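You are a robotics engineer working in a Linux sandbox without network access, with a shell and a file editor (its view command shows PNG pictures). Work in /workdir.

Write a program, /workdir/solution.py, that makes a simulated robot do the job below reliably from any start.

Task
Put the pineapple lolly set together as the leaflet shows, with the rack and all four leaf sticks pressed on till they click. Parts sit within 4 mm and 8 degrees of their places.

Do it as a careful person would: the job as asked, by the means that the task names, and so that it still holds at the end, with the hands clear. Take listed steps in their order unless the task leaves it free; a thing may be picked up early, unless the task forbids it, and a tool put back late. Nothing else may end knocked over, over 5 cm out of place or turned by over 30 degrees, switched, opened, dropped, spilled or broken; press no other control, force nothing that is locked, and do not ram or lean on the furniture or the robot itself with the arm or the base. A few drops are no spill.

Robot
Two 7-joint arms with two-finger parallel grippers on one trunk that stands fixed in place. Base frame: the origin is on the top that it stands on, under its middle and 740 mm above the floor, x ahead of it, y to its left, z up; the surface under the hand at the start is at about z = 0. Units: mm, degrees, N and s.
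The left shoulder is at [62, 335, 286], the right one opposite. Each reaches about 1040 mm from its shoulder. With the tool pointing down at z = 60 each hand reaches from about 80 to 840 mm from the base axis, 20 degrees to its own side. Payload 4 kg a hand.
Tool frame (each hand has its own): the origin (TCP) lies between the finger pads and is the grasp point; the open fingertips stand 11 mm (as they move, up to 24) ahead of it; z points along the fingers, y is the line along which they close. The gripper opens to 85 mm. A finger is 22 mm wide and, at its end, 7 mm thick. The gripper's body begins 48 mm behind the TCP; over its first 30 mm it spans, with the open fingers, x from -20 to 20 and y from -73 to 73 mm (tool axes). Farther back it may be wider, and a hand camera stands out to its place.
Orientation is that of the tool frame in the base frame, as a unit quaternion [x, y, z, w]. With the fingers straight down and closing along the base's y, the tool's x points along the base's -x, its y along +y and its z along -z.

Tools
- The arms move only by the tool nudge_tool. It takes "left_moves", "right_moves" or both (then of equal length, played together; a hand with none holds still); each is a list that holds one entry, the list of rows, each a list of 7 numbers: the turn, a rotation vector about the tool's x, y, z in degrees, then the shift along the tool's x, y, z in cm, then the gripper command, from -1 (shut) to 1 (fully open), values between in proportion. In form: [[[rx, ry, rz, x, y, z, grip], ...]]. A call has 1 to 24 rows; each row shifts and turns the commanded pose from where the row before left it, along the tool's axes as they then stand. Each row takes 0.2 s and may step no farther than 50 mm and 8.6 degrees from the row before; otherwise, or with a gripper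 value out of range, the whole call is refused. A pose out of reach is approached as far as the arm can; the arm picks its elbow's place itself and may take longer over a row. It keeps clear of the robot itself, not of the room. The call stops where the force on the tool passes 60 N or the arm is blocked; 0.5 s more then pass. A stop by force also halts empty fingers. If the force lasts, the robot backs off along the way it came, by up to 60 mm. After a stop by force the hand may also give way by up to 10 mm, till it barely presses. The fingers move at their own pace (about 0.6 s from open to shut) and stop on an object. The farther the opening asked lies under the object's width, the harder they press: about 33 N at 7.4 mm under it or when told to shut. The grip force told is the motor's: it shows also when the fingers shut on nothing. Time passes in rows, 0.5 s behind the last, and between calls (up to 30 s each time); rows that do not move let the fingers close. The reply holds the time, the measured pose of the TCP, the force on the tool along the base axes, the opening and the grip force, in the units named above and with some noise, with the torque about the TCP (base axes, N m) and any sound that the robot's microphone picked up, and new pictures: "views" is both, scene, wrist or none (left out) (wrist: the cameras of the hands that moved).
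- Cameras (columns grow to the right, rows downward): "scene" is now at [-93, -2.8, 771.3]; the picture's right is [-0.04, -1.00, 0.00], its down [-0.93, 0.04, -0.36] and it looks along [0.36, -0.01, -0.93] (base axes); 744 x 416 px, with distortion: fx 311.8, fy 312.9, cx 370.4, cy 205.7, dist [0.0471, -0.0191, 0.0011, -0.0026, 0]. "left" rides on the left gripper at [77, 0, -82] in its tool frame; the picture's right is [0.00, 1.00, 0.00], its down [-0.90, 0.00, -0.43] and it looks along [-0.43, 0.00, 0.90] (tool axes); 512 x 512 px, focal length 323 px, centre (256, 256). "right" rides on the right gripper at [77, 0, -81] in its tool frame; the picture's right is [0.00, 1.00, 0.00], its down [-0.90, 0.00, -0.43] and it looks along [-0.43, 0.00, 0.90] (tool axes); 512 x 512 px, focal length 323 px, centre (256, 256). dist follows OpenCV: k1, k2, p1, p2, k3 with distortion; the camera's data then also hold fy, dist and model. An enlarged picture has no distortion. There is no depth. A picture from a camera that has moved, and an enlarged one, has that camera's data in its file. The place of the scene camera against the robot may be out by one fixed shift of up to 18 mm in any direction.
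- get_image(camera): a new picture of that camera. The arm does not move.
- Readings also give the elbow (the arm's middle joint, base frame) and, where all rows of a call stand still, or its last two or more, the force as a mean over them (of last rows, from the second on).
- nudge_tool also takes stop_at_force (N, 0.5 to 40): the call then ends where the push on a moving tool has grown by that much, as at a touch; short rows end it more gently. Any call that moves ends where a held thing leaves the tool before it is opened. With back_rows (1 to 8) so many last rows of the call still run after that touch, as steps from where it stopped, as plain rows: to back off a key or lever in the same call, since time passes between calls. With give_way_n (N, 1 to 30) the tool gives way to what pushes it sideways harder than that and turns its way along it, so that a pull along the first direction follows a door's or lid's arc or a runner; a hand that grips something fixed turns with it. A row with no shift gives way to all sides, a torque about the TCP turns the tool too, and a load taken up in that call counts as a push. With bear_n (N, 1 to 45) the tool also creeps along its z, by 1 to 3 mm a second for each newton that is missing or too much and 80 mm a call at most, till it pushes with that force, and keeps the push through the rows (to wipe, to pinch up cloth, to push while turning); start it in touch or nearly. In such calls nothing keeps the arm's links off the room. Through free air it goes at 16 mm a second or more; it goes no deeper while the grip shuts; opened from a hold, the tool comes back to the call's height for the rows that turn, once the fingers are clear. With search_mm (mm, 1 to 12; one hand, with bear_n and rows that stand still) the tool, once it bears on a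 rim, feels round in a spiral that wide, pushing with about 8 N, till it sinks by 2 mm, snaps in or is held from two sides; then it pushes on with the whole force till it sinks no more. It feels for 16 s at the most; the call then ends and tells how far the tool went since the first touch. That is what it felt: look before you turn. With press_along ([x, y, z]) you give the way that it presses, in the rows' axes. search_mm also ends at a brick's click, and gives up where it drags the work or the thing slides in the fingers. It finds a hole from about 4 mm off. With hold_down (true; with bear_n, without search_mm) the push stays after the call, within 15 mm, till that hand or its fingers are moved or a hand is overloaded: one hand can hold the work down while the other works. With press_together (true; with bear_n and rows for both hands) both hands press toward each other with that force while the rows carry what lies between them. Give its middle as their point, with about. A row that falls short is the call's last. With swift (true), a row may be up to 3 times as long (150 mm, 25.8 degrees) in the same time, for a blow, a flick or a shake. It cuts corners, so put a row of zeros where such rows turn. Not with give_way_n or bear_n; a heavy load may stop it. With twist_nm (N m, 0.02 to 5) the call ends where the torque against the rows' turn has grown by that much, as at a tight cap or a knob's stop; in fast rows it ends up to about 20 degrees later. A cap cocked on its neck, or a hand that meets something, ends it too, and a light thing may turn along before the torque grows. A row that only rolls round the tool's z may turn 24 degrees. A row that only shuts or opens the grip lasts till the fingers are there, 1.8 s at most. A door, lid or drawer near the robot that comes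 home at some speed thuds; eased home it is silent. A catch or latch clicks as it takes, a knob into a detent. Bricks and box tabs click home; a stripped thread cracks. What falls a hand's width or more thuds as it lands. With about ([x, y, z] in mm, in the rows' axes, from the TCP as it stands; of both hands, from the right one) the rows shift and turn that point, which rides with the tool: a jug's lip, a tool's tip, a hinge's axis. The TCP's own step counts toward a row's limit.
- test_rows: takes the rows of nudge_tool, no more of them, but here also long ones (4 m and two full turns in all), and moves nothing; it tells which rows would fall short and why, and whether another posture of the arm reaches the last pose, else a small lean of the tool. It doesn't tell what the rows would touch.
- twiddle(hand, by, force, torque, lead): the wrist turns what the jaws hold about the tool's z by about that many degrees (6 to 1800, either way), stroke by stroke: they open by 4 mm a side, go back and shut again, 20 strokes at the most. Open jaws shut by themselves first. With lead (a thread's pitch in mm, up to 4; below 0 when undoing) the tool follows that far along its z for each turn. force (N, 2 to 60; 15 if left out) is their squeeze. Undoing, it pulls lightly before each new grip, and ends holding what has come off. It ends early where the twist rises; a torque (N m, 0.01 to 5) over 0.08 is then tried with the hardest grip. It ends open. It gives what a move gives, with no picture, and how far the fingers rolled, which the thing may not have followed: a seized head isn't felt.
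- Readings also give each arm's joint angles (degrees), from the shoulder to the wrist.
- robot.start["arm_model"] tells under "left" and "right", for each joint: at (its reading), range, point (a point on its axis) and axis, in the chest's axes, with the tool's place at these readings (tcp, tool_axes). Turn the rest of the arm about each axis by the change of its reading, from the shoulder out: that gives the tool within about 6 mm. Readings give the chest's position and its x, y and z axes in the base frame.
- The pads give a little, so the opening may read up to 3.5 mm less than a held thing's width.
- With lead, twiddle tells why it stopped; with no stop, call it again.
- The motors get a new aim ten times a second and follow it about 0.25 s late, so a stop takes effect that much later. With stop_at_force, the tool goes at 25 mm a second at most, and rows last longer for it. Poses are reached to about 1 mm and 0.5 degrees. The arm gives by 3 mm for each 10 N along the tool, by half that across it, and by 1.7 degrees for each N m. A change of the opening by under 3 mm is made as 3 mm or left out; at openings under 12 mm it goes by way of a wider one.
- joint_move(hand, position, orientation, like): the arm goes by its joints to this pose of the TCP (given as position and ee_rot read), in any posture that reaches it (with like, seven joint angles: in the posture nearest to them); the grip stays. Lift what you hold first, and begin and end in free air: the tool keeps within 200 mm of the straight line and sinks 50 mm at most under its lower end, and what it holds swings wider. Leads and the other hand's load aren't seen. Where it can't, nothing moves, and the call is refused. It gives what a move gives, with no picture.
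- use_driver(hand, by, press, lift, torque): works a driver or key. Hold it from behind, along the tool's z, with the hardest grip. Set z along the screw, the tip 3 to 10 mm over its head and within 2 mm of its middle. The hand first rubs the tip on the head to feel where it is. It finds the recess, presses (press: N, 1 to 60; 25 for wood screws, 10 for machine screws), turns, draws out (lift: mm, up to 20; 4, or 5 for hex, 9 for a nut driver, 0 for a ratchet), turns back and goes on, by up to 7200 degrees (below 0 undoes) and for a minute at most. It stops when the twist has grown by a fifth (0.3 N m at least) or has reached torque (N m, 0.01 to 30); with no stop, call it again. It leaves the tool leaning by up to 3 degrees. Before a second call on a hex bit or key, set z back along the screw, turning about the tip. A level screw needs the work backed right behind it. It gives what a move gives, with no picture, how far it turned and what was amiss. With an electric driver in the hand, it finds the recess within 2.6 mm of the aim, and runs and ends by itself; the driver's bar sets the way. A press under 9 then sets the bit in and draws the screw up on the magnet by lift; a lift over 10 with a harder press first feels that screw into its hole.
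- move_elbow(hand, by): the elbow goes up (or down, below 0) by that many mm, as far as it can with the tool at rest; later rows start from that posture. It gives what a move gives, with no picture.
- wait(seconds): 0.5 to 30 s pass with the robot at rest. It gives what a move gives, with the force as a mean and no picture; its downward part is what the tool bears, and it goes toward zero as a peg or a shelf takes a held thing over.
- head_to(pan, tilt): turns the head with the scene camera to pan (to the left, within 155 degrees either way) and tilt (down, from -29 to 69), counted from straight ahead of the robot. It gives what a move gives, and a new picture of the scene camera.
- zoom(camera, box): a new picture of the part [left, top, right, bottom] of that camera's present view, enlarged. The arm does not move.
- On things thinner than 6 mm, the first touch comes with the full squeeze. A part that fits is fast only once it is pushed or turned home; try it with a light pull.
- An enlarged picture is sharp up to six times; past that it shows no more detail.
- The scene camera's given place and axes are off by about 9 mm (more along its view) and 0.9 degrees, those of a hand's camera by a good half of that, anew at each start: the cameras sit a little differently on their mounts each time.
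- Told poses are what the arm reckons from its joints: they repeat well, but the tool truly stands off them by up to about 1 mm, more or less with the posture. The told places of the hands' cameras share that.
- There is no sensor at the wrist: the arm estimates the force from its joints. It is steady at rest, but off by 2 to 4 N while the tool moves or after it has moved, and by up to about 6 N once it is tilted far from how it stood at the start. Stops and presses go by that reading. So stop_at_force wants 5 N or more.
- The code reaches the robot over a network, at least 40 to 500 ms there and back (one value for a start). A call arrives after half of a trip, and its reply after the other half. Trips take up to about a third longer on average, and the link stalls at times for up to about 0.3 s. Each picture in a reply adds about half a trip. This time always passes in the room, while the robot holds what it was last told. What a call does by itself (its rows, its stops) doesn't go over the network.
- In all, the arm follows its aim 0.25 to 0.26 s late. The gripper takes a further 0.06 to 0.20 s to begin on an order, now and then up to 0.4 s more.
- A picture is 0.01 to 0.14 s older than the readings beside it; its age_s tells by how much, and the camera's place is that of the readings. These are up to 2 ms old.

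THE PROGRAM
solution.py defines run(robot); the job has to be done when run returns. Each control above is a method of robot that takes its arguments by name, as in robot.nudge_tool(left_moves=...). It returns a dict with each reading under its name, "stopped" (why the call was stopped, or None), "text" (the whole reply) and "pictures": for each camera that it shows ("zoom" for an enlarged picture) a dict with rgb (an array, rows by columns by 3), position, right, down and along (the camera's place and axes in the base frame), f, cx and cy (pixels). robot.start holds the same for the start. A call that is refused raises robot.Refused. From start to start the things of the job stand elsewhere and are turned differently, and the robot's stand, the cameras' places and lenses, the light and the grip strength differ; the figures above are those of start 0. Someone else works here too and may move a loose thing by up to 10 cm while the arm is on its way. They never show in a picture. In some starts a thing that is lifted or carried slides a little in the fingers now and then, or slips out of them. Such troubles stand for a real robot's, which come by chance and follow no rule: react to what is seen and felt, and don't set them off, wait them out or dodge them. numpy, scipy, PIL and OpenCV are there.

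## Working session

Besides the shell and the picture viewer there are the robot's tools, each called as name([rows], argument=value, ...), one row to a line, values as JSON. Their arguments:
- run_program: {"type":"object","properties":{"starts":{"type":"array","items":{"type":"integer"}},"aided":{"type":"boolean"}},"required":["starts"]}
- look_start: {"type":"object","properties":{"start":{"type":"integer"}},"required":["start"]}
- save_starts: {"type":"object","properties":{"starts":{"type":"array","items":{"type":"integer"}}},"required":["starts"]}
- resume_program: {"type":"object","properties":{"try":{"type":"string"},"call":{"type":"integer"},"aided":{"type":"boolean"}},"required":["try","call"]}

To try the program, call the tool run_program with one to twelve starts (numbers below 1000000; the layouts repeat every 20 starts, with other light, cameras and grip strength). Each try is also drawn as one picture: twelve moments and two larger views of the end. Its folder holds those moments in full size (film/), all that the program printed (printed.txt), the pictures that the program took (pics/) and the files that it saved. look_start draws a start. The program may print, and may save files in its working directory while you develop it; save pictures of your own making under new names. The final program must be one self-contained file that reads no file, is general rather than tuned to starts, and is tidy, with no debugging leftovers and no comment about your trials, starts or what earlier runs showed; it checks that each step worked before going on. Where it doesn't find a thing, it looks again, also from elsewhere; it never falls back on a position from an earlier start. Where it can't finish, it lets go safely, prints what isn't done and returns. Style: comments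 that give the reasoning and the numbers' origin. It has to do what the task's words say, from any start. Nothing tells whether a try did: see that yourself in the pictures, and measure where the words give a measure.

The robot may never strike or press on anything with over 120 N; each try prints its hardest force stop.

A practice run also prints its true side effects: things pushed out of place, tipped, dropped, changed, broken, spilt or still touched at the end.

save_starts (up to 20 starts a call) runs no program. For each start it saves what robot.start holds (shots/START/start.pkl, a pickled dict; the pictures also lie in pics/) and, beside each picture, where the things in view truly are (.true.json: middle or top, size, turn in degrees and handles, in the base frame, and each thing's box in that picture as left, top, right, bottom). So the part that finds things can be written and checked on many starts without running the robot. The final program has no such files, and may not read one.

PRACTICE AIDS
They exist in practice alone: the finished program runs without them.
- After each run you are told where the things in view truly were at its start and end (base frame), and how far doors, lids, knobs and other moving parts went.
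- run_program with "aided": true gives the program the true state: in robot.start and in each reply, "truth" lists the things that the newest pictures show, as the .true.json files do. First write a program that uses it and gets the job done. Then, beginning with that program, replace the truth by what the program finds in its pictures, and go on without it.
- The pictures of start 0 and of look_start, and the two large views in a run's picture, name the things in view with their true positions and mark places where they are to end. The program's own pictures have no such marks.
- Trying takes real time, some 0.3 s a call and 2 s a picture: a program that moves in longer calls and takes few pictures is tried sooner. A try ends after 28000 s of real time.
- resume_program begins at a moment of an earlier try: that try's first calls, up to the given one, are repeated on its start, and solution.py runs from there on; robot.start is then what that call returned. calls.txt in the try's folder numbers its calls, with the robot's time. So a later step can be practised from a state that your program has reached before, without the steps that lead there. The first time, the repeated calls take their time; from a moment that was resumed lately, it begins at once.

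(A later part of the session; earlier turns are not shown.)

View /workdir/runs/033_start117/film.png

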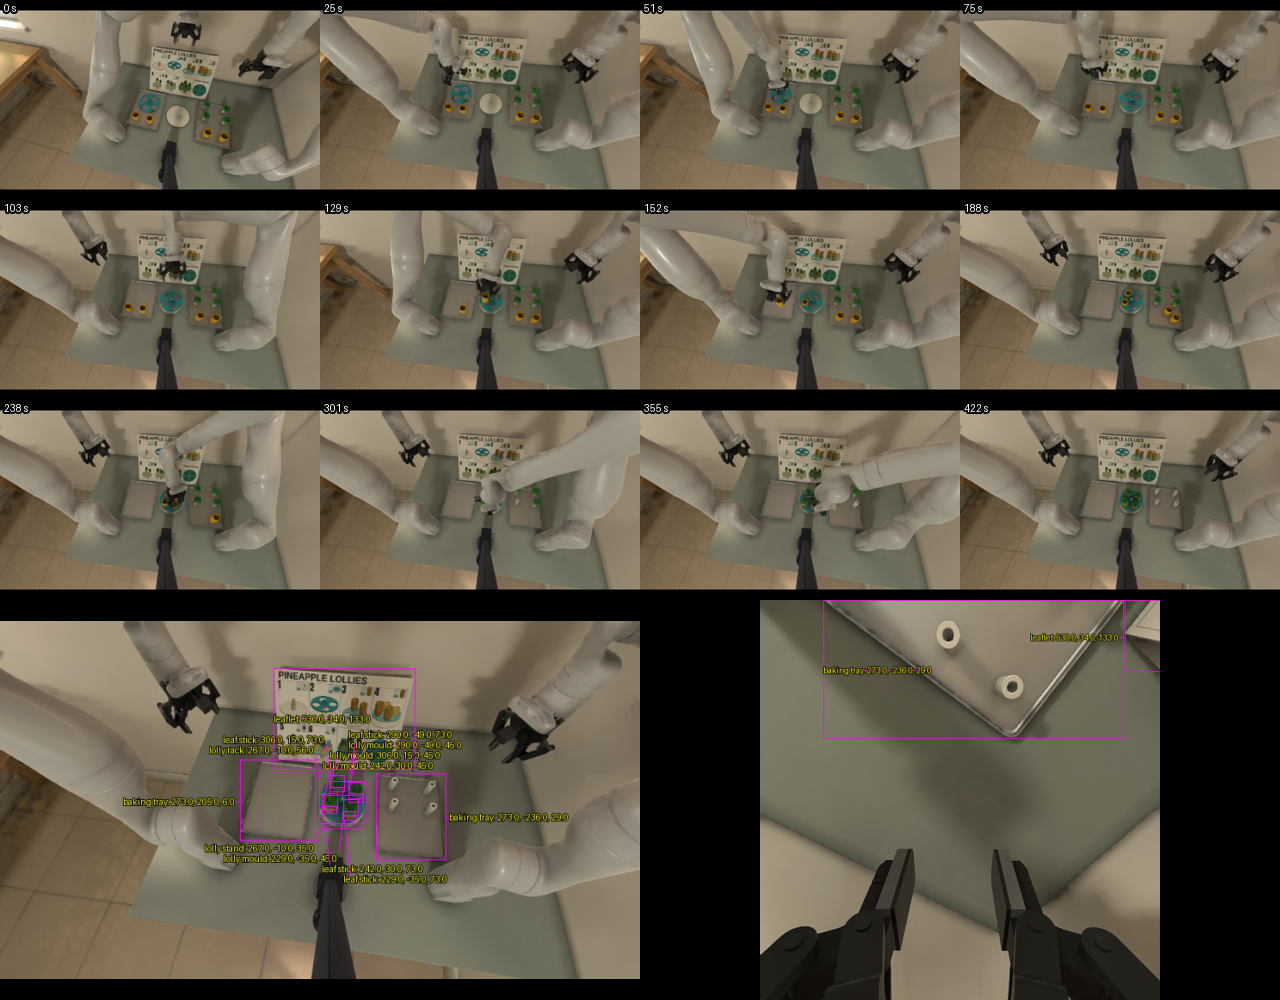

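run_program(starts=[71340,250862,913405,48127,660248,305589,827710,139971,574314,402217,786653,21816])

```text
start 71340: the program ran to its end; ended at 339 s after 205 calls; force stops 0; side effects: none; picture: runs/034_start71340/film.png
truly, at the start (base frame, mm): lolly stand middle [277.0, -1.0, 35.0], turned -91.0 degrees; lolly mould middle [180.0, 255.0, 40.0], turned -90.0 degrees; lolly mould middle [179.0, 165.0, 40.0], turned -90.0 degrees; lolly mould middle [179.0, -170.0, 40.0], turned -91.0 degrees; lolly mould middle [178.0, -260.0, 40.0], turned -91.0 degrees; lolly rack middle [312.0, 209.0, 16.0], turned -75.0 degrees; leaf stick middle [359.0, -157.0, 56.0], turned -91.0 degrees; leaf stick middle [357.0, -277.0, 56.0], turned -91.0 degrees; leaf stick middle [281.0, -156.0, 56.0], turned -91.0 degrees; leaf stick middle [279.0, -276.0, 56.0], turned -91.0 degrees; leaflet middle [525.0, -105.0, 133.0], turned -91.0 degrees; baking tray middle [270.0, 209.0, 6.0], turned -90.0 degrees; baking tray middle [268.0, -216.0, 29.0], turned -91.0 degrees
truly, at the end (base frame, mm): lolly stand middle [276.0, -2.0, 35.0], turned -91.0 degrees; lolly mould middle [245.0, 31.0, 45.0], turned -115.0 degrees; lolly mould middle [310.0, 31.0, 45.0], turned -71.0 degrees; lolly mould middle [243.0, -34.0, 45.0], turned -72.0 degrees; lolly mould middle [309.0, -34.0, 45.0], turned -86.0 degrees; lolly rack middle [276.0, -2.0, 56.0], turned -91.0 degrees; leaf stick middle [310.0, 31.0, 73.0], turned -64.0 degrees; leaf stick middle [309.0, -34.0, 73.0], turned -39.0 degrees; leaf stick middle [245.0, 31.0, 73.0], turned -51.0 degrees; leaf stick middle [243.0, -34.0, 73.0], turned -2.0 degrees; baking tray middle [268.0, -216.0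, 29.0], turned -91.0 degrees; baking tray middle [270.0, 209.0, 6.0], turned -90.0 degrees; leaflet middle [525.0, -105.0, 133.0], turned -91.0 degrees

start 250862: the program ran to its end; ended at 366 s after 205 calls; force stops 0; side effects: none; picture: runs/034_start250862/film.png
truly, at the start (base frame, mm): lolly stand middle [255.0, 34.0, 35.0], turned -20.0 degrees; lolly mould middle [233.0, 300.0, 40.0], turned -90.0 degrees; lolly mould middle [233.0, 210.0, 40.0], turned -90.0 degrees; lolly mould middle [224.0, -159.0, 40.0], turned -87.0 degrees; lolly mould middle [228.0, -249.0, 40.0], turned -87.0 degrees; lolly rack middle [365.0, 255.0, 16.0], turned -75.0 degrees; leaf stick middle [404.0, -136.0, 56.0], turned -87.0 degrees; leaf stick middle [409.0, -256.0, 56.0], turned -87.0 degrees; leaf stick middle [326.0, -139.0, 56.0], turned -87.0 degrees; leaf stick middle [331.0, -259.0, 56.0], turned -87.0 degrees; leaflet middle [579.0, 27.0, 133.0], turned -88.0 degrees; baking tray middle [316.0, -200.0, 29.0], turned -87.0 degrees; baking tray middle [323.0, 255.0, 6.0], turned -90.0 degrees
truly, at the end (base frame, mm): lolly stand middle [255.0, 35.0, 35.0], turned -20.0 degrees; lolly mould middle [236.0, 77.0, 45.0], turned -135.0 degrees; lolly mould middle [297.0, 54.0, 45.0], turned -104.0 degrees; lolly mould middle [213.0, 17.0, 45.0], turned -67.0 degrees; lolly mould middle [274.0, -7.0, 45.0], turned -103.0 degrees; lolly rack middle [255.0, 35.0, 56.0], turned -110.0 degrees; leaf stick middle [236.0, 77.0, 73.0], turned -51.0 degrees; leaf stick middle [213.0, 17.0, 73.0], turned -18.0 degrees; leaf stick middle [297.0, 54.0, 73.0], turned -65.0 degrees; leaf stick middle [274.0, -7.0, 73.0], turned -32.0 degrees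; baking tray middle [316.0, -200.0, 29.0], turned -88.0 degrees; baking tray middle [323.0, 255.0, 6.0], turned -90.0 degrees

start 913405: the program ran to its end; ended at 473 s after 228 calls; force stops 0; side effects: none; picture: runs/034_start913405/film.png
truly, at the start (base frame, mm): lolly stand middle [392.0, 125.0, 35.0], turned -174.0 degrees; lolly mould middle [233.0, 400.0, 40.0], turned -90.0 degrees; lolly mould middle [233.0, 310.0, 40.0], turned -90.0 degrees; lolly mould middle [224.0, -54.0, 40.0], turned -88.0 degrees; lolly mould middle [227.0, -144.0, 40.0], turned -88.0 degrees; lolly rack middle [365.0, 355.0, 16.0], turned -75.0 degrees; leaf stick middle [403.0, -34.0, 56.0], turned -88.0 degrees; leaf stick middle [407.0, -153.0, 56.0], turned -88.0 degrees; leaf stick middle [325.0, -36.0, 56.0], turned -88.0 degrees; leaf stick middle [329.0, -156.0, 56.0], turned -88.0 degrees; leaflet middle [590.0, 46.0, 133.0], turned -90.0 degrees; baking tray middle [323.0, 355.0, 6.0], turned -90.0 degrees; baking tray middle [315.0, -96.0, 29.0], turned -88.0 degrees
truly, at the end (base frame, mm): lolly stand middle [390.0, 123.0, 35.0], turned -175.0 degrees; lolly mould middle [418.0, 158.0, 45.0], turned -138.0 degrees; lolly mould middle [354.0, 152.0, 45.0], turned -114.0 degrees; lolly mould middle [425.0, 93.0, 45.0], turned -131.0 degrees; lolly mould middle [360.0, 87.0, 45.0], turned -61.0 degrees; lolly rack middle [390.0, 123.0, 56.0], turned -85.0 degrees; leaf stick middle [418.0, 158.0, 73.0], turned -72.0 degrees; leaf stick middle [425.0, 93.0, 73.0], turned -67.0 degrees; leaf stick middle [354.0, 152.0, 73.0], turned -79.0 degrees; leaf stick middle [360.0, 87.0, 73.0], turned -65.0 degrees; baking tray middle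 [323.0, 355.0, 6.0], turned -90.0 degrees; baking tray middle [315.0, -95.0, 29.0], turned -88.0 degrees

start 48127: the program ran to its end; ended at 356 s after 207 calls; force stops 0; side effects: none; picture: runs/034_start48127/film.png
truly, at the start (base frame, mm): lolly stand middle [269.0, -23.0, 35.0], turned -90.0 degrees; lolly mould middle [177.0, 250.0, 40.0], turned -91.0 degrees; lolly mould middle [176.0, 160.0, 40.0], turned -91.0 degrees; lolly mould middle [183.0, -190.0, 40.0], turned -90.0 degrees; lolly mould middle [183.0, -280.0, 40.0], turned -90.0 degrees; lolly rack middle [308.0, 202.0, 16.0], turned -76.0 degrees; leaf stick middle [363.0, -175.0, 56.0], turned -90.0 degrees; leaf stick middle [363.0, -295.0, 56.0], turned -90.0 degrees; leaf stick middle [285.0, -175.0, 56.0], turned -90.0 degrees; leaf stick middle [285.0, -295.0, 56.0], turned -90.0 degrees; leaflet middle [526.0, 85.0, 133.0], turned -91.0 degrees; baking tray middle [273.0, -235.0, 29.0], turned -90.0 degrees
truly, at the end (base frame, mm): lolly stand middle [269.0, -23.0, 35.0], turned -90.0 degrees; lolly mould middle [237.0, 9.0, 45.0], turned -116.0 degrees; lolly mould middle [301.0, 9.0, 45.0], turned -73.0 degrees; lolly mould middle [236.0, -56.0, 45.0], turned -71.0 degrees; lolly mould middle [301.0, -56.0, 45.0], turned -80.0 degrees; lolly rack middle [269.0, -23.0, 56.0], turned -90.0 degrees; leaf stick middle [301.0, 9.0, 73.0], turned -63.0 degrees; leaf stick middle [301.0, -56.0, 73.0], turned -47.0 degrees; leaf stick middle [237.0, 9.0, 73.0], turned -47.0 degrees; leaf stick middle [236.0, -56.0, 73.0], turned 3.0 degrees; baking tray middle [273.0, -235.0, 29.0], turned -90.0 degrees; baking tray middle [266.0, 203.0, 6.0], turned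 -91.0 degrees; leaflet middle [526.0, 85.0, 133.0], turned -91.0 degrees

start 660248: the program ran to its end; ended at 196 s after 136 calls; force stops 0; side effects: none; picture: runs/034_start660248/film.png
truly, at the start (base frame, mm): lolly stand middle [305.0, -10.0, 35.0], turned -79.0 degrees; lolly mould middle [182.0, 252.0, 40.0], turned -90.0 degrees; lolly mould middle [181.0, 162.0, 40.0], turned -90.0 degrees; lolly mould middle [178.0, -216.0, 40.0], turned -93.0 degrees; lolly mould middle [174.0, -306.0, 40.0], turned -93.0 degrees; lolly rack middle [314.0, 207.0, 16.0], turned -75.0 degrees; leaf stick middle [359.0, -211.0, 56.0], turned -93.0 degrees; leaf stick middle [353.0, -330.0, 56.0], turned -93.0 degrees; leaf stick middle [281.0, -207.0, 56.0], turned -93.0 degrees; leaf stick middle [275.0, -326.0, 56.0], turned -93.0 degrees; leaflet middle [531.0, -65.0, 133.0], turned -90.0 degrees; baking tray middle [266.0, -266.0, 29.0], turned -93.0 degrees; baking tray middle [272.0, 207.0, 6.0], turned -90.0 degrees
truly, at the end (base frame, mm): lolly stand middle [305.0, -10.0, 35.0], turned -79.0 degrees; lolly mould middle [182.0, 252.0, 40.0], turned -90.0 degrees; lolly mould middle [181.0, 162.0, 40.0], turned -90.0 degrees; lolly mould middle [178.0, -216.0, 40.0], turned -93.0 degrees; lolly mould middle [174.0, -306.0, 40.0], turned -93.0 degrees; lolly rack middle [305.0, -10.0, 56.0], turned -79.0 degrees; leaf stick middle [359.0, -211.0, 56.0], turned -93.0 degrees; leaf stick middle [353.0, -330.0, 56.0], turned -93.0 degrees; leaf stick middle [281.0, -207.0, 56.0], turned -93.0 degrees; leaf stick middle [275.0, -326.0, 56.0], turned -93.0 degrees; baking tray middle [266.0, -266.0, 29.0], turned -93.0 degrees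; baking tray middle [272.0, 207.0, 6.0], turned -90.0 degrees; leaflet middle [531.0, -65.0, 133.0], turned -90.0 degrees
Not done: 0 rack, 4 moulds and 4 sticks are not in place (the rack is not where it was seen).

start 305589: the program ran to its end; ended at 466 s after 209 calls; force stops 0; side effects: none; picture: runs/034_start305589/film.png
truly, at the start (base frame, mm): lolly stand middle [274.0, 7.0, 35.0], turned -94.0 degrees; lolly mould middle [178.0, 267.0, 40.0], turned -92.0 degrees; lolly mould middle [174.0, 177.0, 40.0], turned -92.0 degrees; lolly mould middle [180.0, -177.0, 40.0], turned -90.0 degrees; lolly mould middle [179.0, -267.0, 40.0], turned -90.0 degrees; lolly rack middle [308.0, 217.0, 16.0], turned -77.0 degrees; leaf stick middle [360.0, -163.0, 56.0], turned -90.0 degrees; leaf stick middle [359.0, -283.0, 56.0], turned -90.0 degrees; leaf stick middle [282.0, -163.0, 56.0], turned -90.0 degrees; leaf stick middle [281.0, -283.0, 56.0], turned -90.0 degrees; leaflet middle [536.0, -10.0, 133.0], turned -89.0 degrees; baking tray middle [266.0, 218.0, 6.0], turned -92.0 degrees
truly, at the end (base frame, mm): lolly stand middle [274.0, 6.0, 35.0], turned -94.0 degrees; lolly mould middle [245.0, 41.0, 45.0], turned -118.0 degrees; lolly mould middle [310.0, 36.0, 45.0], turned -72.0 degrees; lolly mould middle [239.0, -24.0, 45.0], turned -172.0 degrees; lolly mould middle [303.0, -29.0, 45.0], turned -99.0 degrees; lolly rack middle [274.0, 6.0, 56.0], turned -94.0 degrees; leaf stick middle [245.0, 41.0, 73.0], turned -56.0 degrees; leaf stick middle [239.0, -24.0, 73.0], turned -40.0 degrees; leaf stick middle [310.0, 36.0, 73.0], turned -57.0 degrees; leaf stick middle [303.0, -29.0, 73.0], turned -7.0 degrees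; baking tray middle [270.0, -222.0, 29.0], turned -90.0 degrees; baking tray middle [266.0, 218.0, 6.0], turned -92.0 degrees; leaflet middle [536.0, -10.0, 133.0], turned -89.0 degrees

start 827710: the program ran to its end; ended at 340 s after 207 calls; force stops 0; side effects: none; picture: runs/034_start827710/film.png
truly, at the start (base frame, mm): lolly stand middle [225.0, 85.0, 35.0], turned -90.0 degrees; lolly mould middle [183.0, 350.0, 40.0], turned -90.0 degrees; lolly mould middle [183.0, 260.0, 40.0], turned -90.0 degrees; lolly mould middle [178.0, -79.0, 40.0], turned -89.0 degrees; lolly mould middle [180.0, -169.0, 40.0], turned -89.0 degrees; lolly rack middle [315.0, 305.0, 16.0], turned -75.0 degrees; leaf stick middle [358.0, -60.0, 56.0], turned -89.0 degrees; leaf stick middle [361.0, -180.0, 56.0], turned -89.0 degrees; leaf stick middle [280.0, -62.0, 56.0], turned -89.0 degrees; leaf stick middle [283.0, -182.0, 56.0], turned -89.0 degrees; leaflet middle [525.0, 137.0, 133.0], turned -90.0 degrees; baking tray middle [269.0, -122.0, 29.0], turned -89.0 degrees; baking tray middle [273.0, 305.0, 6.0], turned -90.0 degrees
truly, at the end (base frame, mm): lolly stand middle [224.0, 85.0, 35.0], turned -90.0 degrees; lolly mould middle [257.0, 118.0, 45.0], turned -128.0 degrees; lolly mould middle [191.0, 118.0, 45.0], turned -117.0 degrees; lolly mould middle [257.0, 53.0, 45.0], turned -150.0 degrees; lolly mould middle [192.0, 52.0, 45.0], turned -56.0 degrees; lolly rack middle [224.0, 85.0, 56.0], turned -90.0 degrees; leaf stick middle [257.0, 118.0, 73.0], turned -64.0 degrees; leaf stick middle [257.0, 53.0, 73.0], turned -54.0 degrees; leaf stick middle [191.0, 118.0, 73.0], turned -66.0 degrees; leaf stick middle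 [192.0, 52.0, 73.0], turned -82.0 degrees; baking tray middle [273.0, 305.0, 6.0], turned -90.0 degrees; baking tray middle [269.0, -122.0, 29.0], turned -89.0 degrees; leaflet middle [525.0, 137.0, 133.0], turned -90.0 degrees

start 139971: the program ran to its end; ended at 416 s after 248 calls; force stops 0; side effects: none; picture: runs/034_start139971/film.png
truly, at the start (base frame, mm): lolly stand middle [222.0, 26.0, 35.0], turned -97.0 degrees; lolly mould middle [223.0, 292.0, 40.0], turned -88.0 degrees; lolly mould middle [226.0, 202.0, 40.0], turned -88.0 degrees; lolly mould middle [233.0, -140.0, 40.0], turned -90.0 degrees; lolly mould middle [233.0, -230.0, 40.0], turned -90.0 degrees; lolly rack middle [357.0, 251.0, 16.0], turned -73.0 degrees; leaf stick middle [413.0, -125.0, 56.0], turned -90.0 degrees; leaf stick middle [413.0, -245.0, 56.0], turned -90.0 degrees; leaf stick middle [335.0, -125.0, 56.0], turned -90.0 degrees; leaf stick middle [335.0, -245.0, 56.0], turned -90.0 degrees; leaflet middle [573.0, 35.0, 133.0], turned -90.0 degrees; baking tray middle [323.0, -185.0, 29.0], turned -90.0 degrees; baking tray middle [315.0, 250.0, 6.0], turned -88.0 degrees
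truly, at the end (base frame, mm): lolly stand middle [221.0, 25.0, 35.0], turned -97.0 degrees; lolly mould middle [193.0, 62.0, 45.0], turned -124.0 degrees; lolly mould middle [248.0, -11.0, 45.0], turned -127.0 degrees; lolly mould middle [257.0, 54.0, 45.0], turned -76.0 degrees; lolly mould middle [184.0, -2.0, 45.0], turned -51.0 degrees; lolly rack middle [221.0, 25.0, 56.0], turned -97.0 degrees; leaf stick middle [257.0, 54.0, 73.0], turned -57.0 degrees; leaf stick middle [248.0, -11.0, 73.0], turned -44.0 degrees; leaf stick middle [193.0, 62.0, 73.0], turned -100.0 degrees; leaf stick middle [184.0, -2.0, 73.0], turned -7.0 degrees; baking tray middle [322.0, -186.0, 29.0], turned -90.0 degrees; baking tray middle [315.0, 250.0, 6.0], turned -88.0 degrees

start 574314: the program ran to its end; ended at 356 s after 208 calls; force stops 0; side effects: none; picture: runs/034_start574314/film.png
truly, at the start (base frame, mm): lolly stand middle [203.0, 37.0, 35.0], turned 12.0 degrees; lolly mould middle [175.0, 296.0, 40.0], turned -88.0 degrees; lolly mould middle [178.0, 206.0, 40.0], turned -88.0 degrees; lolly mould middle [183.0, -140.0, 40.0], turned -90.0 degrees; lolly mould middle [183.0, -230.0, 40.0], turned -90.0 degrees; lolly rack middle [309.0, 254.0, 16.0], turned -73.0 degrees; leaf stick middle [363.0, -125.0, 56.0], turned -90.0 degrees; leaf stick middle [363.0, -245.0, 56.0], turned -90.0 degrees; leaf stick middle [285.0, -125.0, 56.0], turned -90.0 degrees; leaf stick middle [285.0, -245.0, 56.0], turned -90.0 degrees; leaflet middle [538.0, 28.0, 133.0], turned -92.0 degrees; baking tray middle [273.0, -185.0, 29.0], turned -90.0 degrees; baking tray middle [267.0, 253.0, 6.0], turned -88.0 degrees
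truly, at the end (base frame, mm): lolly stand middle [203.0, 37.0, 35.0], turned 12.0 degrees; lolly mould middle [229.0, 76.0, 45.0], turned -67.0 degrees; lolly mould middle [165.0, 63.0, 45.0], turned -109.0 degrees; lolly mould middle [240.0, 12.0, 45.0], turned -102.0 degrees; lolly mould middle [179.0, -2.0, 45.0], turned -43.0 degrees; lolly rack middle [203.0, 37.0, 56.0], turned -78.0 degrees; leaf stick middle [165.0, 63.0, 73.0], turned -108.0 degrees; leaf stick middle [179.0, -2.0, 73.0], turned -21.0 degrees; leaf stick middle [229.0, 76.0, 73.0], turned -66.0 degrees; leaf stick middle [240.0, 12.0, 73.0], turned -21.0 degrees; baking tray middle [273.0, -186.0, 29.0], turned -90.0 degrees; baking tray middle [267.0, 253.0, 6.0], turned -88.0 degrees; leaflet middle [538.0, 28.0, 133.0], turned -92.0 degrees

start 402217: the program ran to its end; ended at 344 s after 208 calls; force stops 0; side effects: none; picture: runs/034_start402217/film.png
truly, at the start (base frame, mm): lolly stand middle [266.0, -9.0, 35.0], turned 168.0 degrees; lolly mould middle [183.0, 250.0, 40.0], turned -90.0 degrees; lolly mould middle [183.0, 160.0, 40.0], turned -90.0 degrees; lolly mould middle [183.0, -190.0, 40.0], turned -90.0 degrees; lolly mould middle [183.0, -280.0, 40.0], turned -90.0 degrees; lolly rack middle [315.0, 205.0, 16.0], turned -75.0 degrees; leaf stick middle [363.0, -175.0, 56.0], turned -90.0 degrees; leaf stick middle [363.0, -295.0, 56.0], turned -90.0 degrees; leaf stick middle [285.0, -175.0, 56.0], turned -90.0 degrees; leaf stick middle [285.0, -295.0, 56.0], turned -90.0 degrees; leaflet middle [530.0, 34.0, 133.0], turned -89.0 degrees; baking tray middle [273.0, -235.0, 29.0], turned -90.0 degrees; baking tray middle [273.0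, 205.0, 6.0], turned -90.0 degrees
truly, at the end (base frame, mm): lolly stand middle [266.0, -9.0, 35.0], turned 168.0 degrees; lolly mould middle [241.0, 29.0, 45.0], turned -115.0 degrees; lolly mould middle [305.0, 17.0, 45.0], turned -87.0 degrees; lolly mould middle [227.0, -34.0, 45.0], turned -80.0 degrees; lolly mould middle [291.0, -47.0, 45.0], turned -107.0 degrees; lolly rack middle [266.0, -9.0, 56.0], turned -102.0 degrees; leaf stick middle [305.0, 17.0, 73.0], turned -63.0 degrees; leaf stick middle [227.0, -34.0, 73.0], turned -37.0 degrees; leaf stick middle [241.0, 29.0, 73.0], turned -47.0 degrees; leaf stick middle [291.0, -47.0, 73.0], turned -4.0 degrees; baking tray middle [273.0, -235.0, 29.0], turned -90.0 degrees; baking tray middle [273.0, 205.0, 6.0], turned -90.0 degrees; leaflet middle [530.0, 34.0, 133.0], turned -89.0 degrees

start 786653: the program ran to its end; ended at 340 s after 211 calls; force stops 0; side effects: none; picture: runs/034_start786653/film.png
truly, at the start (base frame, mm): lolly stand middle [301.0, -42.0, 35.0], turned -102.0 degrees; lolly mould middle [181.0, 238.0, 40.0], turned -89.0 degrees; lolly mould middle [182.0, 148.0, 40.0], turned -89.0 degrees; lolly mould middle [177.0, -217.0, 40.0], turned -91.0 degrees; lolly mould middle [175.0, -307.0, 40.0], turned -91.0 degrees; lolly rack middle [314.0, 194.0, 16.0], turned -74.0 degrees; leaf stick middle [357.0, -205.0, 56.0], turned -91.0 degrees; leaf stick middle [355.0, -325.0, 56.0], turned -91.0 degrees; leaf stick middle [279.0, -204.0, 56.0], turned -91.0 degrees; leaf stick middle [277.0, -323.0, 56.0], turned -91.0 degrees; leaflet middle [523.0, -15.0, 133.0], turned -90.0 degrees; baking tray middle [266.0, -263.0, 29.0], turned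 -91.0 degrees
truly, at the end (base frame, mm): lolly stand middle [300.0, -41.0, 35.0], turned -102.0 degrees; lolly mould middle [277.0, -2.0, 45.0], turned -108.0 degrees; lolly mould middle [339.0, -15.0, 45.0], turned -84.0 degrees; lolly mould middle [261.0, -66.0, 45.0], turned -76.0 degrees; lolly mould middle [325.0, -79.0, 45.0], turned -105.0 degrees; lolly rack middle [300.0, -41.0, 56.0], turned -102.0 degrees; leaf stick middle [339.0, -15.0, 73.0], turned -67.0 degrees; leaf stick middle [325.0, -79.0, 73.0], turned -33.0 degrees; leaf stick middle [277.0, -2.0, 73.0], turned -33.0 degrees; leaf stick middle [261.0, -66.0, 73.0], turned 6.0 degrees; baking tray middle [267.0, -262.0, 29.0], turned -91.0 degrees; baking tray middle [272.0, 194.0, 6.0], turned -89.0 degrees

start 21816: the program ran to its end; ended at 385 s after 208 calls; force stops 0; side effects: none; picture: runs/034_start21816/film.png
truly, at the start (base frame, mm): lolly stand middle [267.0, -18.0, 35.0], turned -93.0 degrees; lolly mould middle [175.0, 239.0, 40.0], turned -90.0 degrees; lolly mould middle [175.0, 149.0, 40.0], turned -90.0 degrees; lolly mould middle [183.0, -190.0, 40.0], turned -90.0 degrees; lolly mould middle [183.0, -280.0, 40.0], turned -90.0 degrees; lolly rack middle [307.0, 194.0, 16.0], turned -75.0 degrees; leaf stick middle [363.0, -175.0, 56.0], turned -90.0 degrees; leaf stick middle [363.0, -295.0, 56.0], turned -90.0 degrees; leaf stick middle [285.0, -175.0, 56.0], turned -90.0 degrees; leaf stick middle [285.0, -295.0, 56.0], turned -90.0 degrees; leaflet middle [528.0, -27.0, 133.0], turned -90.0 degrees; baking tray middle [273.0, -235.0, 29.0], turned -90.0 degrees
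truly, at the end (base frame, mm): lolly stand middle [266.0, -18.0, 35.0], turned -92.0 degrees; lolly mould middle [235.0, 16.0, 45.0], turned -113.0 degrees; lolly mould middle [299.0, 14.0, 45.0], turned -69.0 degrees; lolly mould middle [233.0, -49.0, 45.0], turned -64.0 degrees; lolly mould middle [296.0, -52.0, 45.0], turned -87.0 degrees; lolly rack middle [266.0, -18.0, 56.0], turned -92.0 degrees; leaf stick middle [299.0, 14.0, 73.0], turned -63.0 degrees; leaf stick middle [296.0, -52.0, 73.0], turned -45.0 degrees; leaf stick middle [235.0, 16.0, 73.0], turned -47.0 degrees; leaf stick middle [233.0, -49.0, 73.0], turned 5.0 degrees; baking tray middle [272.0, -236.0, 29.0], turned -90.0 degrees; baking tray middle [265.0, 194.0, 6.0], turned -90.0 degrees; leaflet middle [528.0, -27.0, 133.0], turned -90.0 degrees
```

```bash
cd /workdir && ls runs/034_start660248/pics | grep png | tr '\n' ' '; sed -n 40,75p runs/034_start660248/calls.txt | tr '\n' ';'; cat mont.py; cd runs/034_start660248/pics; python3 /workdir/mont.py /workdir/tmp/m.jpg 3 420 $(ls *_right.png | head -4) $(ls *_left.png | head -2)
```

```text
000_left.png 000_right.png 000_scene.png 008_scene.png 009_zoom.png 011_left.png 014_left.png 017_left.png 021_left.png 024_left.png 027_left.png 028_zoom.png 031_left.png 034_left.png 041_left.png 042_zoom.png 045_left.png 056_right.png 064_scene.png 065_zoom.png 068_right.png 077_scene.png 078_zoom.png 081_right.png 090_scene.png 091_zoom.png 094_right.png 102_scene.png 103_zoom.png 106_right.png 114_scene.png 115_zoom.png 118_right.png 126_scene.png 127_zoom.png 130_right.png 138_scene.png 139_zoom.png 142_right.png 150_scene.png 151_zoom.png 154_right.png 40 72.8 s nudge_tool;41 74.4 s nudge_tool;42 76.5 s joint_move;43 78.7 s joint_move;44 81.9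 s joint_move;45 82.0 s get_image;46 82.8 s nudge_tool;47 83.6 s nudge_tool;48 84.4 s nudge_tool;49 86.6 s joint_move;50 88.8 s joint_move;51 89.6 s joint_move;52 90.7 s head_to;53 90.8 s zoom;54 93.4 s joint_move;55 95.4 s joint_move;56 95.5 s get_image;57 96.3 s nudge_tool;58 97.1 s nudge_tool;59 97.9 s nudge_tool;60 100.1 s joint_move;61 102.3 s joint_move;62 103.2 s joint_move;63 104.5 s head_to;64 104.6 s zoom;65 107.0 s joint_move;66 108.9 s joint_move;67 109.0 s get_image;68 109.8 s nudge_tool;69 110.6 s nudge_tool;70 111.4 s nudge_tool;71 113.6 s joint_move;72 115.8 s joint_move;73 116.7 s joint_move;74 118.1 s head_to;75 118.3 s zoom;import sys,cv2,numpy as np
def mont(files,out,cols=2,w=None):
    ims=[cv2.imread(f) if isinstance(f,str) else f for f in files]
    if w: ims=[cv2.resize(i,(w,int(i.shape[0]*w/i.shape[1])),interpolation=cv2.INTER_AREA) for i in ims]
    H=max(i.shape[0] for i in ims); W=max(i.shape[1] for i in ims)
    rows=(len(ims)+cols-1)//cols
    o=np.zeros((rows*H,cols*W,3),np.uint8)
    for k,i in enumerate(ims):
        o[k//cols*H:k//cols*H+i.shape[0],k%cols*W:k%cols*W+i.shape[1]]=i
    cv2.imwrite(out,o)
if __name__=='__main__':
    mont(sys.argv[4:],sys.argv[1],int(sys.argv[2]),int(sys.argv[3]) or None)
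```

View /workdir/tmp/m.jpg

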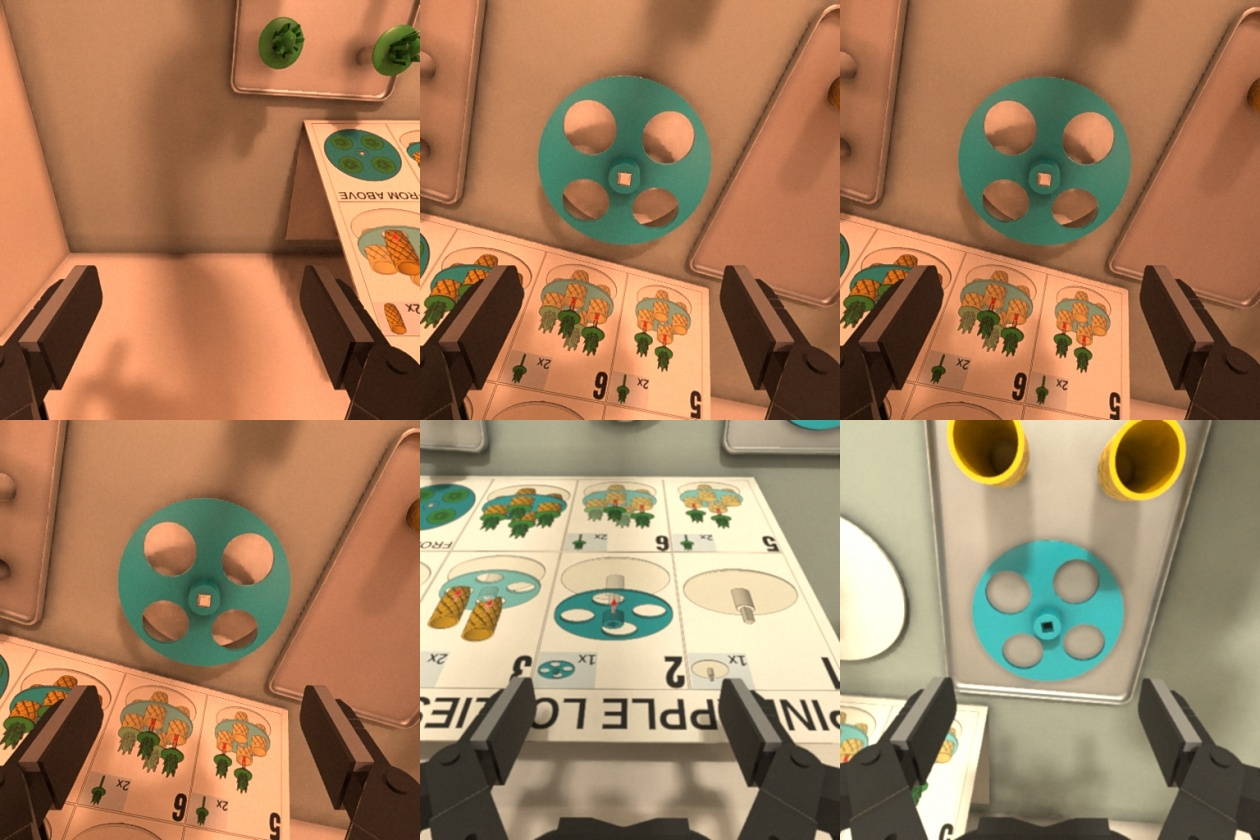

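save_starts(starts=[660248,139971,913405,305589,1000,1001,1002,1003,1004,1005,1006,1007,1008,1009,1010,1011,1012,1013,1014,1015])

```text
shots/660248: start.pkl, pics/000_scene.true.json, pics/000_right.true.json, pics/000_left.true.json
shots/139971: start.pkl, pics/000_scene.true.json, pics/000_right.true.json, pics/000_left.true.json
shots/913405: start.pkl, pics/000_scene.true.json, pics/000_right.true.json, pics/000_left.true.json
shots/305589: start.pkl, pics/000_scene.true.json, pics/000_right.true.json, pics/000_left.true.json
shots/1000: start.pkl, pics/000_scene.true.json, pics/000_right.true.json, pics/000_left.true.json
shots/1001: start.pkl, pics/000_scene.true.json, pics/000_right.true.json, pics/000_left.true.json
shots/1002: start.pkl, pics/000_scene.true.json, pics/000_right.true.json, pics/000_left.true.json
shots/1003: start.pkl, pics/000_scene.true.json, pics/000_right.true.json, pics/000_left.true.json
shots/1004: start.pkl, pics/000_scene.true.json, pics/000_right.true.json, pics/000_left.true.json
shots/1005: start.pkl, pics/000_scene.true.json, pics/000_right.true.json, pics/000_left.true.json
shots/1006: start.pkl, pics/000_scene.true.json, pics/000_right.true.json, pics/000_left.true.json
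shots/1007: start.pkl, pics/000_scene.true.json, pics/000_right.true.json, pics/000_left.true.json
shots/1008: start.pkl, pics/000_scene.true.json, pics/000_right.true.json, pics/000_left.true.json
shots/1009: start.pkl, pics/000_scene.true.json, pics/000_right.true.json, pics/000_left.true.json
shots/1010: start.pkl, pics/000_scene.true.json, pics/000_right.true.json, pics/000_left.true.json
shots/1011: start.pkl, pics/000_scene.true.json, pics/000_right.true.json, pics/000_left.true.json
shots/1012: start.pkl, pics/000_scene.true.json, pics/000_right.true.json, pics/000_left.true.json
shots/1013: start.pkl, pics/000_scene.true.json, pics/000_right.true.json, pics/000_left.true.json
shots/1014: start.pkl, pics/000_scene.true.json, pics/000_right.true.json, pics/000_left.true.json
shots/1015: start.pkl, pics/000_scene.true.json, pics/000_right.true.json, pics/000_left.true.json
```

```bash
cd /workdir && python3 - <<'E'
import cv2,numpy as np
im=cv2.imread('runs/034_start660248/pics/056_right.png')[:,:,::-1].astype(float)
for n,(x,y) in dict(rack=(250,125),rack2=(320,225),table=(150,60),tray=(440,250),paper=(300,480),finger=(60,420)).items():
    p=im[y-4:y+4,x-4:x+4].reshape(-1,3).mean(0); print(n,p.round(),'rack share %.2f'%((min(p[1],p[2])-p[0])/(p.max()+8)),'mould %.2f'%((min(p[1],p[0])-p[2])/(p.max()+8)))
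E
ls shots | wc -l; ls runs | wc -l
```

```text
rack [ 69. 114.  89.] rack share 0.16 mould -0.16
rack2 [ 81. 137. 110.] rack share 0.20 mould -0.20
table [205. 140.  96.] rack share -0.51 mould 0.21
tray [190. 119.  82.] rack share -0.54 mould 0.18
paper [254. 193. 136.] rack share -0.45 mould 0.21
finger [54. 31. 18.] rack share -0.57 mould 0.21
46
132
```

save_starts(starts=[1016,1017,1018,1019,1020,1021,1022,1023,1024,1025,1026,1027,1028,1029,1030,1031,1032,1033,1034,1035])

```text
shots/1016: start.pkl, pics/000_scene.true.json, pics/000_right.true.json, pics/000_left.true.json
shots/1017: start.pkl, pics/000_scene.true.json, pics/000_right.true.json, pics/000_left.true.json
shots/1018: start.pkl, pics/000_scene.true.json, pics/000_right.true.json, pics/000_left.true.json
shots/1019: start.pkl, pics/000_scene.true.json, pics/000_right.true.json, pics/000_left.true.json
shots/1020: start.pkl, pics/000_scene.true.json, pics/000_right.true.json, pics/000_left.true.json
shots/1021: start.pkl, pics/000_scene.true.json, pics/000_right.true.json, pics/000_left.true.json
shots/1022: start.pkl, pics/000_scene.true.json, pics/000_right.true.json, pics/000_left.true.json
shots/1023: start.pkl, pics/000_scene.true.json, pics/000_right.true.json, pics/000_left.true.json
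shots/1024: start.pkl, pics/000_scene.true.json, pics/000_right.true.json, pics/000_left.true.json
shots/1025: start.pkl, pics/000_scene.true.json, pics/000_right.true.json, pics/000_left.true.json
shots/1026: start.pkl, pics/000_scene.true.json, pics/000_right.true.json, pics/000_left.true.json
shots/1027: start.pkl, pics/000_scene.true.json, pics/000_right.true.json, pics/000_left.true.json
shots/1028: start.pkl, pics/000_scene.true.json, pics/000_right.true.json, pics/000_left.true.json
shots/1029: start.pkl, pics/000_scene.true.json, pics/000_right.true.json, pics/000_left.true.json
shots/1030: start.pkl, pics/000_scene.true.json, pics/000_right.true.json, pics/000_left.true.json
shots/1031: start.pkl, pics/000_scene.true.json, pics/000_right.true.json, pics/000_left.true.json
shots/1032: start.pkl, pics/000_scene.true.json, pics/000_right.true.json, pics/000_left.true.json
shots/1033: start.pkl, pics/000_scene.true.json, pics/000_right.true.json, pics/000_left.true.json
shots/1034: start.pkl, pics/000_scene.true.json, pics/000_right.true.json, pics/000_left.true.json
shots/1035: start.pkl, pics/000_scene.true.json, pics/000_right.true.json, pics/000_left.true.json
```

save_starts(starts=[1036,1037,1038,1039,1040,1041,1042,1043,1044,1045,1046,1047,1048,1049,1050,1051,1052,1053,1054,1055])

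```text
shots/1036: start.pkl, pics/000_scene.true.json, pics/000_right.true.json, pics/000_left.true.json
shots/1037: start.pkl, pics/000_scene.true.json, pics/000_right.true.json, pics/000_left.true.json
shots/1038: start.pkl, pics/000_scene.true.json, pics/000_right.true.json, pics/000_left.true.json
shots/1039: start.pkl, pics/000_scene.true.json, pics/000_right.true.json, pics/000_left.true.json
shots/1040: start.pkl, pics/000_scene.true.json, pics/000_right.true.json, pics/000_left.true.json
shots/1041: start.pkl, pics/000_scene.true.json, pics/000_right.true.json, pics/000_left.true.json
shots/1042: start.pkl, pics/000_scene.true.json, pics/000_right.true.json, pics/000_left.true.json
shots/1043: start.pkl, pics/000_scene.true.json, pics/000_right.true.json, pics/000_left.true.json
shots/1044: start.pkl, pics/000_scene.true.json, pics/000_right.true.json, pics/000_left.true.json
shots/1045: start.pkl, pics/000_scene.true.json, pics/000_right.true.json, pics/000_left.true.json
shots/1046: start.pkl, pics/000_scene.true.json, pics/000_right.true.json, pics/000_left.true.json
shots/1047: start.pkl, pics/000_scene.true.json, pics/000_right.true.json, pics/000_left.true.json
shots/1048: start.pkl, pics/000_scene.true.json, pics/000_right.true.json, pics/000_left.true.json
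shots/1049: start.pkl, pics/000_scene.true.json, pics/000_right.true.json, pics/000_left.true.json
shots/1050: start.pkl, pics/000_scene.true.json, pics/000_right.true.json, pics/000_left.true.json
shots/1051: start.pkl, pics/000_scene.true.json, pics/000_right.true.json, pics/000_left.true.json
shots/1052: start.pkl, pics/000_scene.true.json, pics/000_right.true.json, pics/000_left.true.json
shots/1053: start.pkl, pics/000_scene.true.json, pics/000_right.true.json, pics/000_left.true.json
shots/1054: start.pkl, pics/000_scene.true.json, pics/000_right.true.json, pics/000_left.true.json
shots/1055: start.pkl, pics/000_scene.true.json, pics/000_right.true.json, pics/000_left.true.json
```

save_starts(starts=[1056,1057,1058,1059,1060,1061,1062,1063,1064,1065,1066,1067,1068,1069,1070,1071,1072,1073,1074,1075])

```text
shots/1056: start.pkl, pics/000_scene.true.json, pics/000_right.true.json, pics/000_left.true.json
shots/1057: start.pkl, pics/000_scene.true.json, pics/000_right.true.json, pics/000_left.true.json
shots/1058: start.pkl, pics/000_scene.true.json, pics/000_right.true.json, pics/000_left.true.json
shots/1059: start.pkl, pics/000_scene.true.json, pics/000_right.true.json, pics/000_left.true.json
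shots/1060: start.pkl, pics/000_scene.true.json, pics/000_right.true.json, pics/000_left.true.json
shots/1061: start.pkl, pics/000_scene.true.json, pics/000_right.true.json, pics/000_left.true.json
shots/1062: start.pkl, pics/000_scene.true.json, pics/000_right.true.json, pics/000_left.true.json
shots/1063: start.pkl, pics/000_scene.true.json, pics/000_right.true.json, pics/000_left.true.json
shots/1064: start.pkl, pics/000_scene.true.json, pics/000_right.true.json, pics/000_left.true.json
shots/1065: start.pkl, pics/000_scene.true.json, pics/000_right.true.json, pics/000_left.true.json
shots/1066: start.pkl, pics/000_scene.true.json, pics/000_right.true.json, pics/000_left.true.json
shots/1067: start.pkl, pics/000_scene.true.json, pics/000_right.true.json, pics/000_left.true.json
shots/1068: start.pkl, pics/000_scene.true.json, pics/000_right.true.json, pics/000_left.true.json
shots/1069: start.pkl, pics/000_scene.true.json, pics/000_right.true.json, pics/000_left.true.json
shots/1070: start.pkl, pics/000_scene.true.json, pics/000_right.true.json, pics/000_left.true.json
shots/1071: start.pkl, pics/000_scene.true.json, pics/000_right.true.json, pics/000_left.true.json
shots/1072: start.pkl, pics/000_scene.true.json, pics/000_right.true.json, pics/000_left.true.json
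shots/1073: start.pkl, pics/000_scene.true.json, pics/000_right.true.json, pics/000_left.true.json
shots/1074: start.pkl, pics/000_scene.true.json, pics/000_right.true.json, pics/000_left.true.json
shots/1075: start.pkl, pics/000_scene.true.json, pics/000_right.true.json, pics/000_left.true.json
```

save_starts(starts=[1076,1077,1078,1079,1080,1081,1082,1083,1084,1085,1086,1087,1088,1089,1090,1091,1092,1093,1094,1095])

```text
shots/1076: start.pkl, pics/000_scene.true.json, pics/000_right.true.json, pics/000_left.true.json
shots/1077: start.pkl, pics/000_scene.true.json, pics/000_right.true.json, pics/000_left.true.json
shots/1078: start.pkl, pics/000_scene.true.json, pics/000_right.true.json, pics/000_left.true.json
shots/1079: start.pkl, pics/000_scene.true.json, pics/000_right.true.json, pics/000_left.true.json
shots/1080: start.pkl, pics/000_scene.true.json, pics/000_right.true.json, pics/000_left.true.json
shots/1081: start.pkl, pics/000_scene.true.json, pics/000_right.true.json, pics/000_left.true.json
shots/1082: start.pkl, pics/000_scene.true.json, pics/000_right.true.json, pics/000_left.true.json
shots/1083: start.pkl, pics/000_scene.true.json, pics/000_right.true.json, pics/000_left.true.json
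shots/1084: start.pkl, pics/000_scene.true.json, pics/000_right.true.json, pics/000_left.true.json
shots/1085: start.pkl, pics/000_scene.true.json, pics/000_right.true.json, pics/000_left.true.json
shots/1086: start.pkl, pics/000_scene.true.json, pics/000_right.true.json, pics/000_left.true.json
shots/1087: start.pkl, pics/000_scene.true.json, pics/000_right.true.json, pics/000_left.true.json
shots/1088: start.pkl, pics/000_scene.true.json, pics/000_right.true.json, pics/000_left.true.json
shots/1089: start.pkl, pics/000_scene.true.json, pics/000_right.true.json, pics/000_left.true.json
shots/1090: start.pkl, pics/000_scene.true.json, pics/000_right.true.json, pics/000_left.true.json
shots/1091: start.pkl, pics/000_scene.true.json, pics/000_right.true.json, pics/000_left.true.json
shots/1092: start.pkl, pics/000_scene.true.json, pics/000_right.true.json, pics/000_left.true.json
shots/1093: start.pkl, pics/000_scene.true.json, pics/000_right.true.json, pics/000_left.true.json
shots/1094: start.pkl, pics/000_scene.true.json, pics/000_right.true.json, pics/000_left.true.json
shots/1095: start.pkl, pics/000_scene.true.json, pics/000_right.true.json, pics/000_left.true.json
```

save_starts(starts=[1096,1097,1098,1099,1100,1101,1102,1103,1104,1105,1106,1107,1108,1109,1110,1111,1112,1113,1114,1115])

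```text
shots/1096: start.pkl, pics/000_scene.true.json, pics/000_right.true.json, pics/000_left.true.json
shots/1097: start.pkl, pics/000_scene.true.json, pics/000_right.true.json, pics/000_left.true.json
shots/1098: start.pkl, pics/000_scene.true.json, pics/000_right.true.json, pics/000_left.true.json
shots/1099: start.pkl, pics/000_scene.true.json, pics/000_right.true.json, pics/000_left.true.json
shots/1100: start.pkl, pics/000_scene.true.json, pics/000_right.true.json, pics/000_left.true.json
shots/1101: start.pkl, pics/000_scene.true.json, pics/000_right.true.json, pics/000_left.true.json
shots/1102: start.pkl, pics/000_scene.true.json, pics/000_right.true.json, pics/000_left.true.json
shots/1103: start.pkl, pics/000_scene.true.json, pics/000_right.true.json, pics/000_left.true.json
shots/1104: start.pkl, pics/000_scene.true.json, pics/000_right.true.json, pics/000_left.true.json
shots/1105: start.pkl, pics/000_scene.true.json, pics/000_right.true.json, pics/000_left.true.json
shots/1106: start.pkl, pics/000_scene.true.json, pics/000_right.true.json, pics/000_left.true.json
shots/1107: start.pkl, pics/000_scene.true.json, pics/000_right.true.json, pics/000_left.true.json
shots/1108: start.pkl, pics/000_scene.true.json, pics/000_right.true.json, pics/000_left.true.json
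shots/1109: start.pkl, pics/000_scene.true.json, pics/000_right.true.json, pics/000_left.true.json
shots/1110: start.pkl, pics/000_scene.true.json, pics/000_right.true.json, pics/000_left.true.json
shots/1111: start.pkl, pics/000_scene.true.json, pics/000_right.true.json, pics/000_left.true.json
shots/1112: start.pkl, pics/000_scene.true.json, pics/000_right.true.json, pics/000_left.true.json
shots/1113: start.pkl, pics/000_scene.true.json, pics/000_right.true.json, pics/000_left.true.json
shots/1114: start.pkl, pics/000_scene.true.json, pics/000_right.true.json, pics/000_left.true.json
shots/1115: start.pkl, pics/000_scene.true.json, pics/000_right.true.json, pics/000_left.true.json
```

save_starts(starts=[1116,1117,1118,1119,1120,1121,1122,1123,1124,1125,1126,1127,1128,1129,1130,1131,1132,1133,1134,1135])

```text
shots/1116: start.pkl, pics/000_scene.true.json, pics/000_right.true.json, pics/000_left.true.json
shots/1117: start.pkl, pics/000_scene.true.json, pics/000_right.true.json, pics/000_left.true.json
shots/1118: start.pkl, pics/000_scene.true.json, pics/000_right.true.json, pics/000_left.true.json
shots/1119: start.pkl, pics/000_scene.true.json, pics/000_right.true.json, pics/000_left.true.json
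shots/1120: start.pkl, pics/000_scene.true.json, pics/000_right.true.json, pics/000_left.true.json
shots/1121: start.pkl, pics/000_scene.true.json, pics/000_right.true.json, pics/000_left.true.json
shots/1122: start.pkl, pics/000_scene.true.json, pics/000_right.true.json, pics/000_left.true.json
shots/1123: start.pkl, pics/000_scene.true.json, pics/000_right.true.json, pics/000_left.true.json
shots/1124: start.pkl, pics/000_scene.true.json, pics/000_right.true.json, pics/000_left.true.json
shots/1125: start.pkl, pics/000_scene.true.json, pics/000_right.true.json, pics/000_left.true.json
shots/1126: start.pkl, pics/000_scene.true.json, pics/000_right.true.json, pics/000_left.true.json
shots/1127: start.pkl, pics/000_scene.true.json, pics/000_right.true.json, pics/000_left.true.json
shots/1128: start.pkl, pics/000_scene.true.json, pics/000_right.true.json, pics/000_left.true.json
shots/1129: start.pkl, pics/000_scene.true.json, pics/000_right.true.json, pics/000_left.true.json
shots/1130: start.pkl, pics/000_scene.true.json, pics/000_right.true.json, pics/000_left.true.json
shots/1131: start.pkl, pics/000_scene.true.json, pics/000_right.true.json, pics/000_left.true.json
shots/1132: start.pkl, pics/000_scene.true.json, pics/000_right.true.json, pics/000_left.true.json
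shots/1133: start.pkl, pics/000_scene.true.json, pics/000_right.true.json, pics/000_left.true.json
shots/1134: start.pkl, pics/000_scene.true.json, pics/000_right.true.json, pics/000_left.true.json
shots/1135: start.pkl, pics/000_scene.true.json, pics/000_right.true.json, pics/000_left.true.json
```

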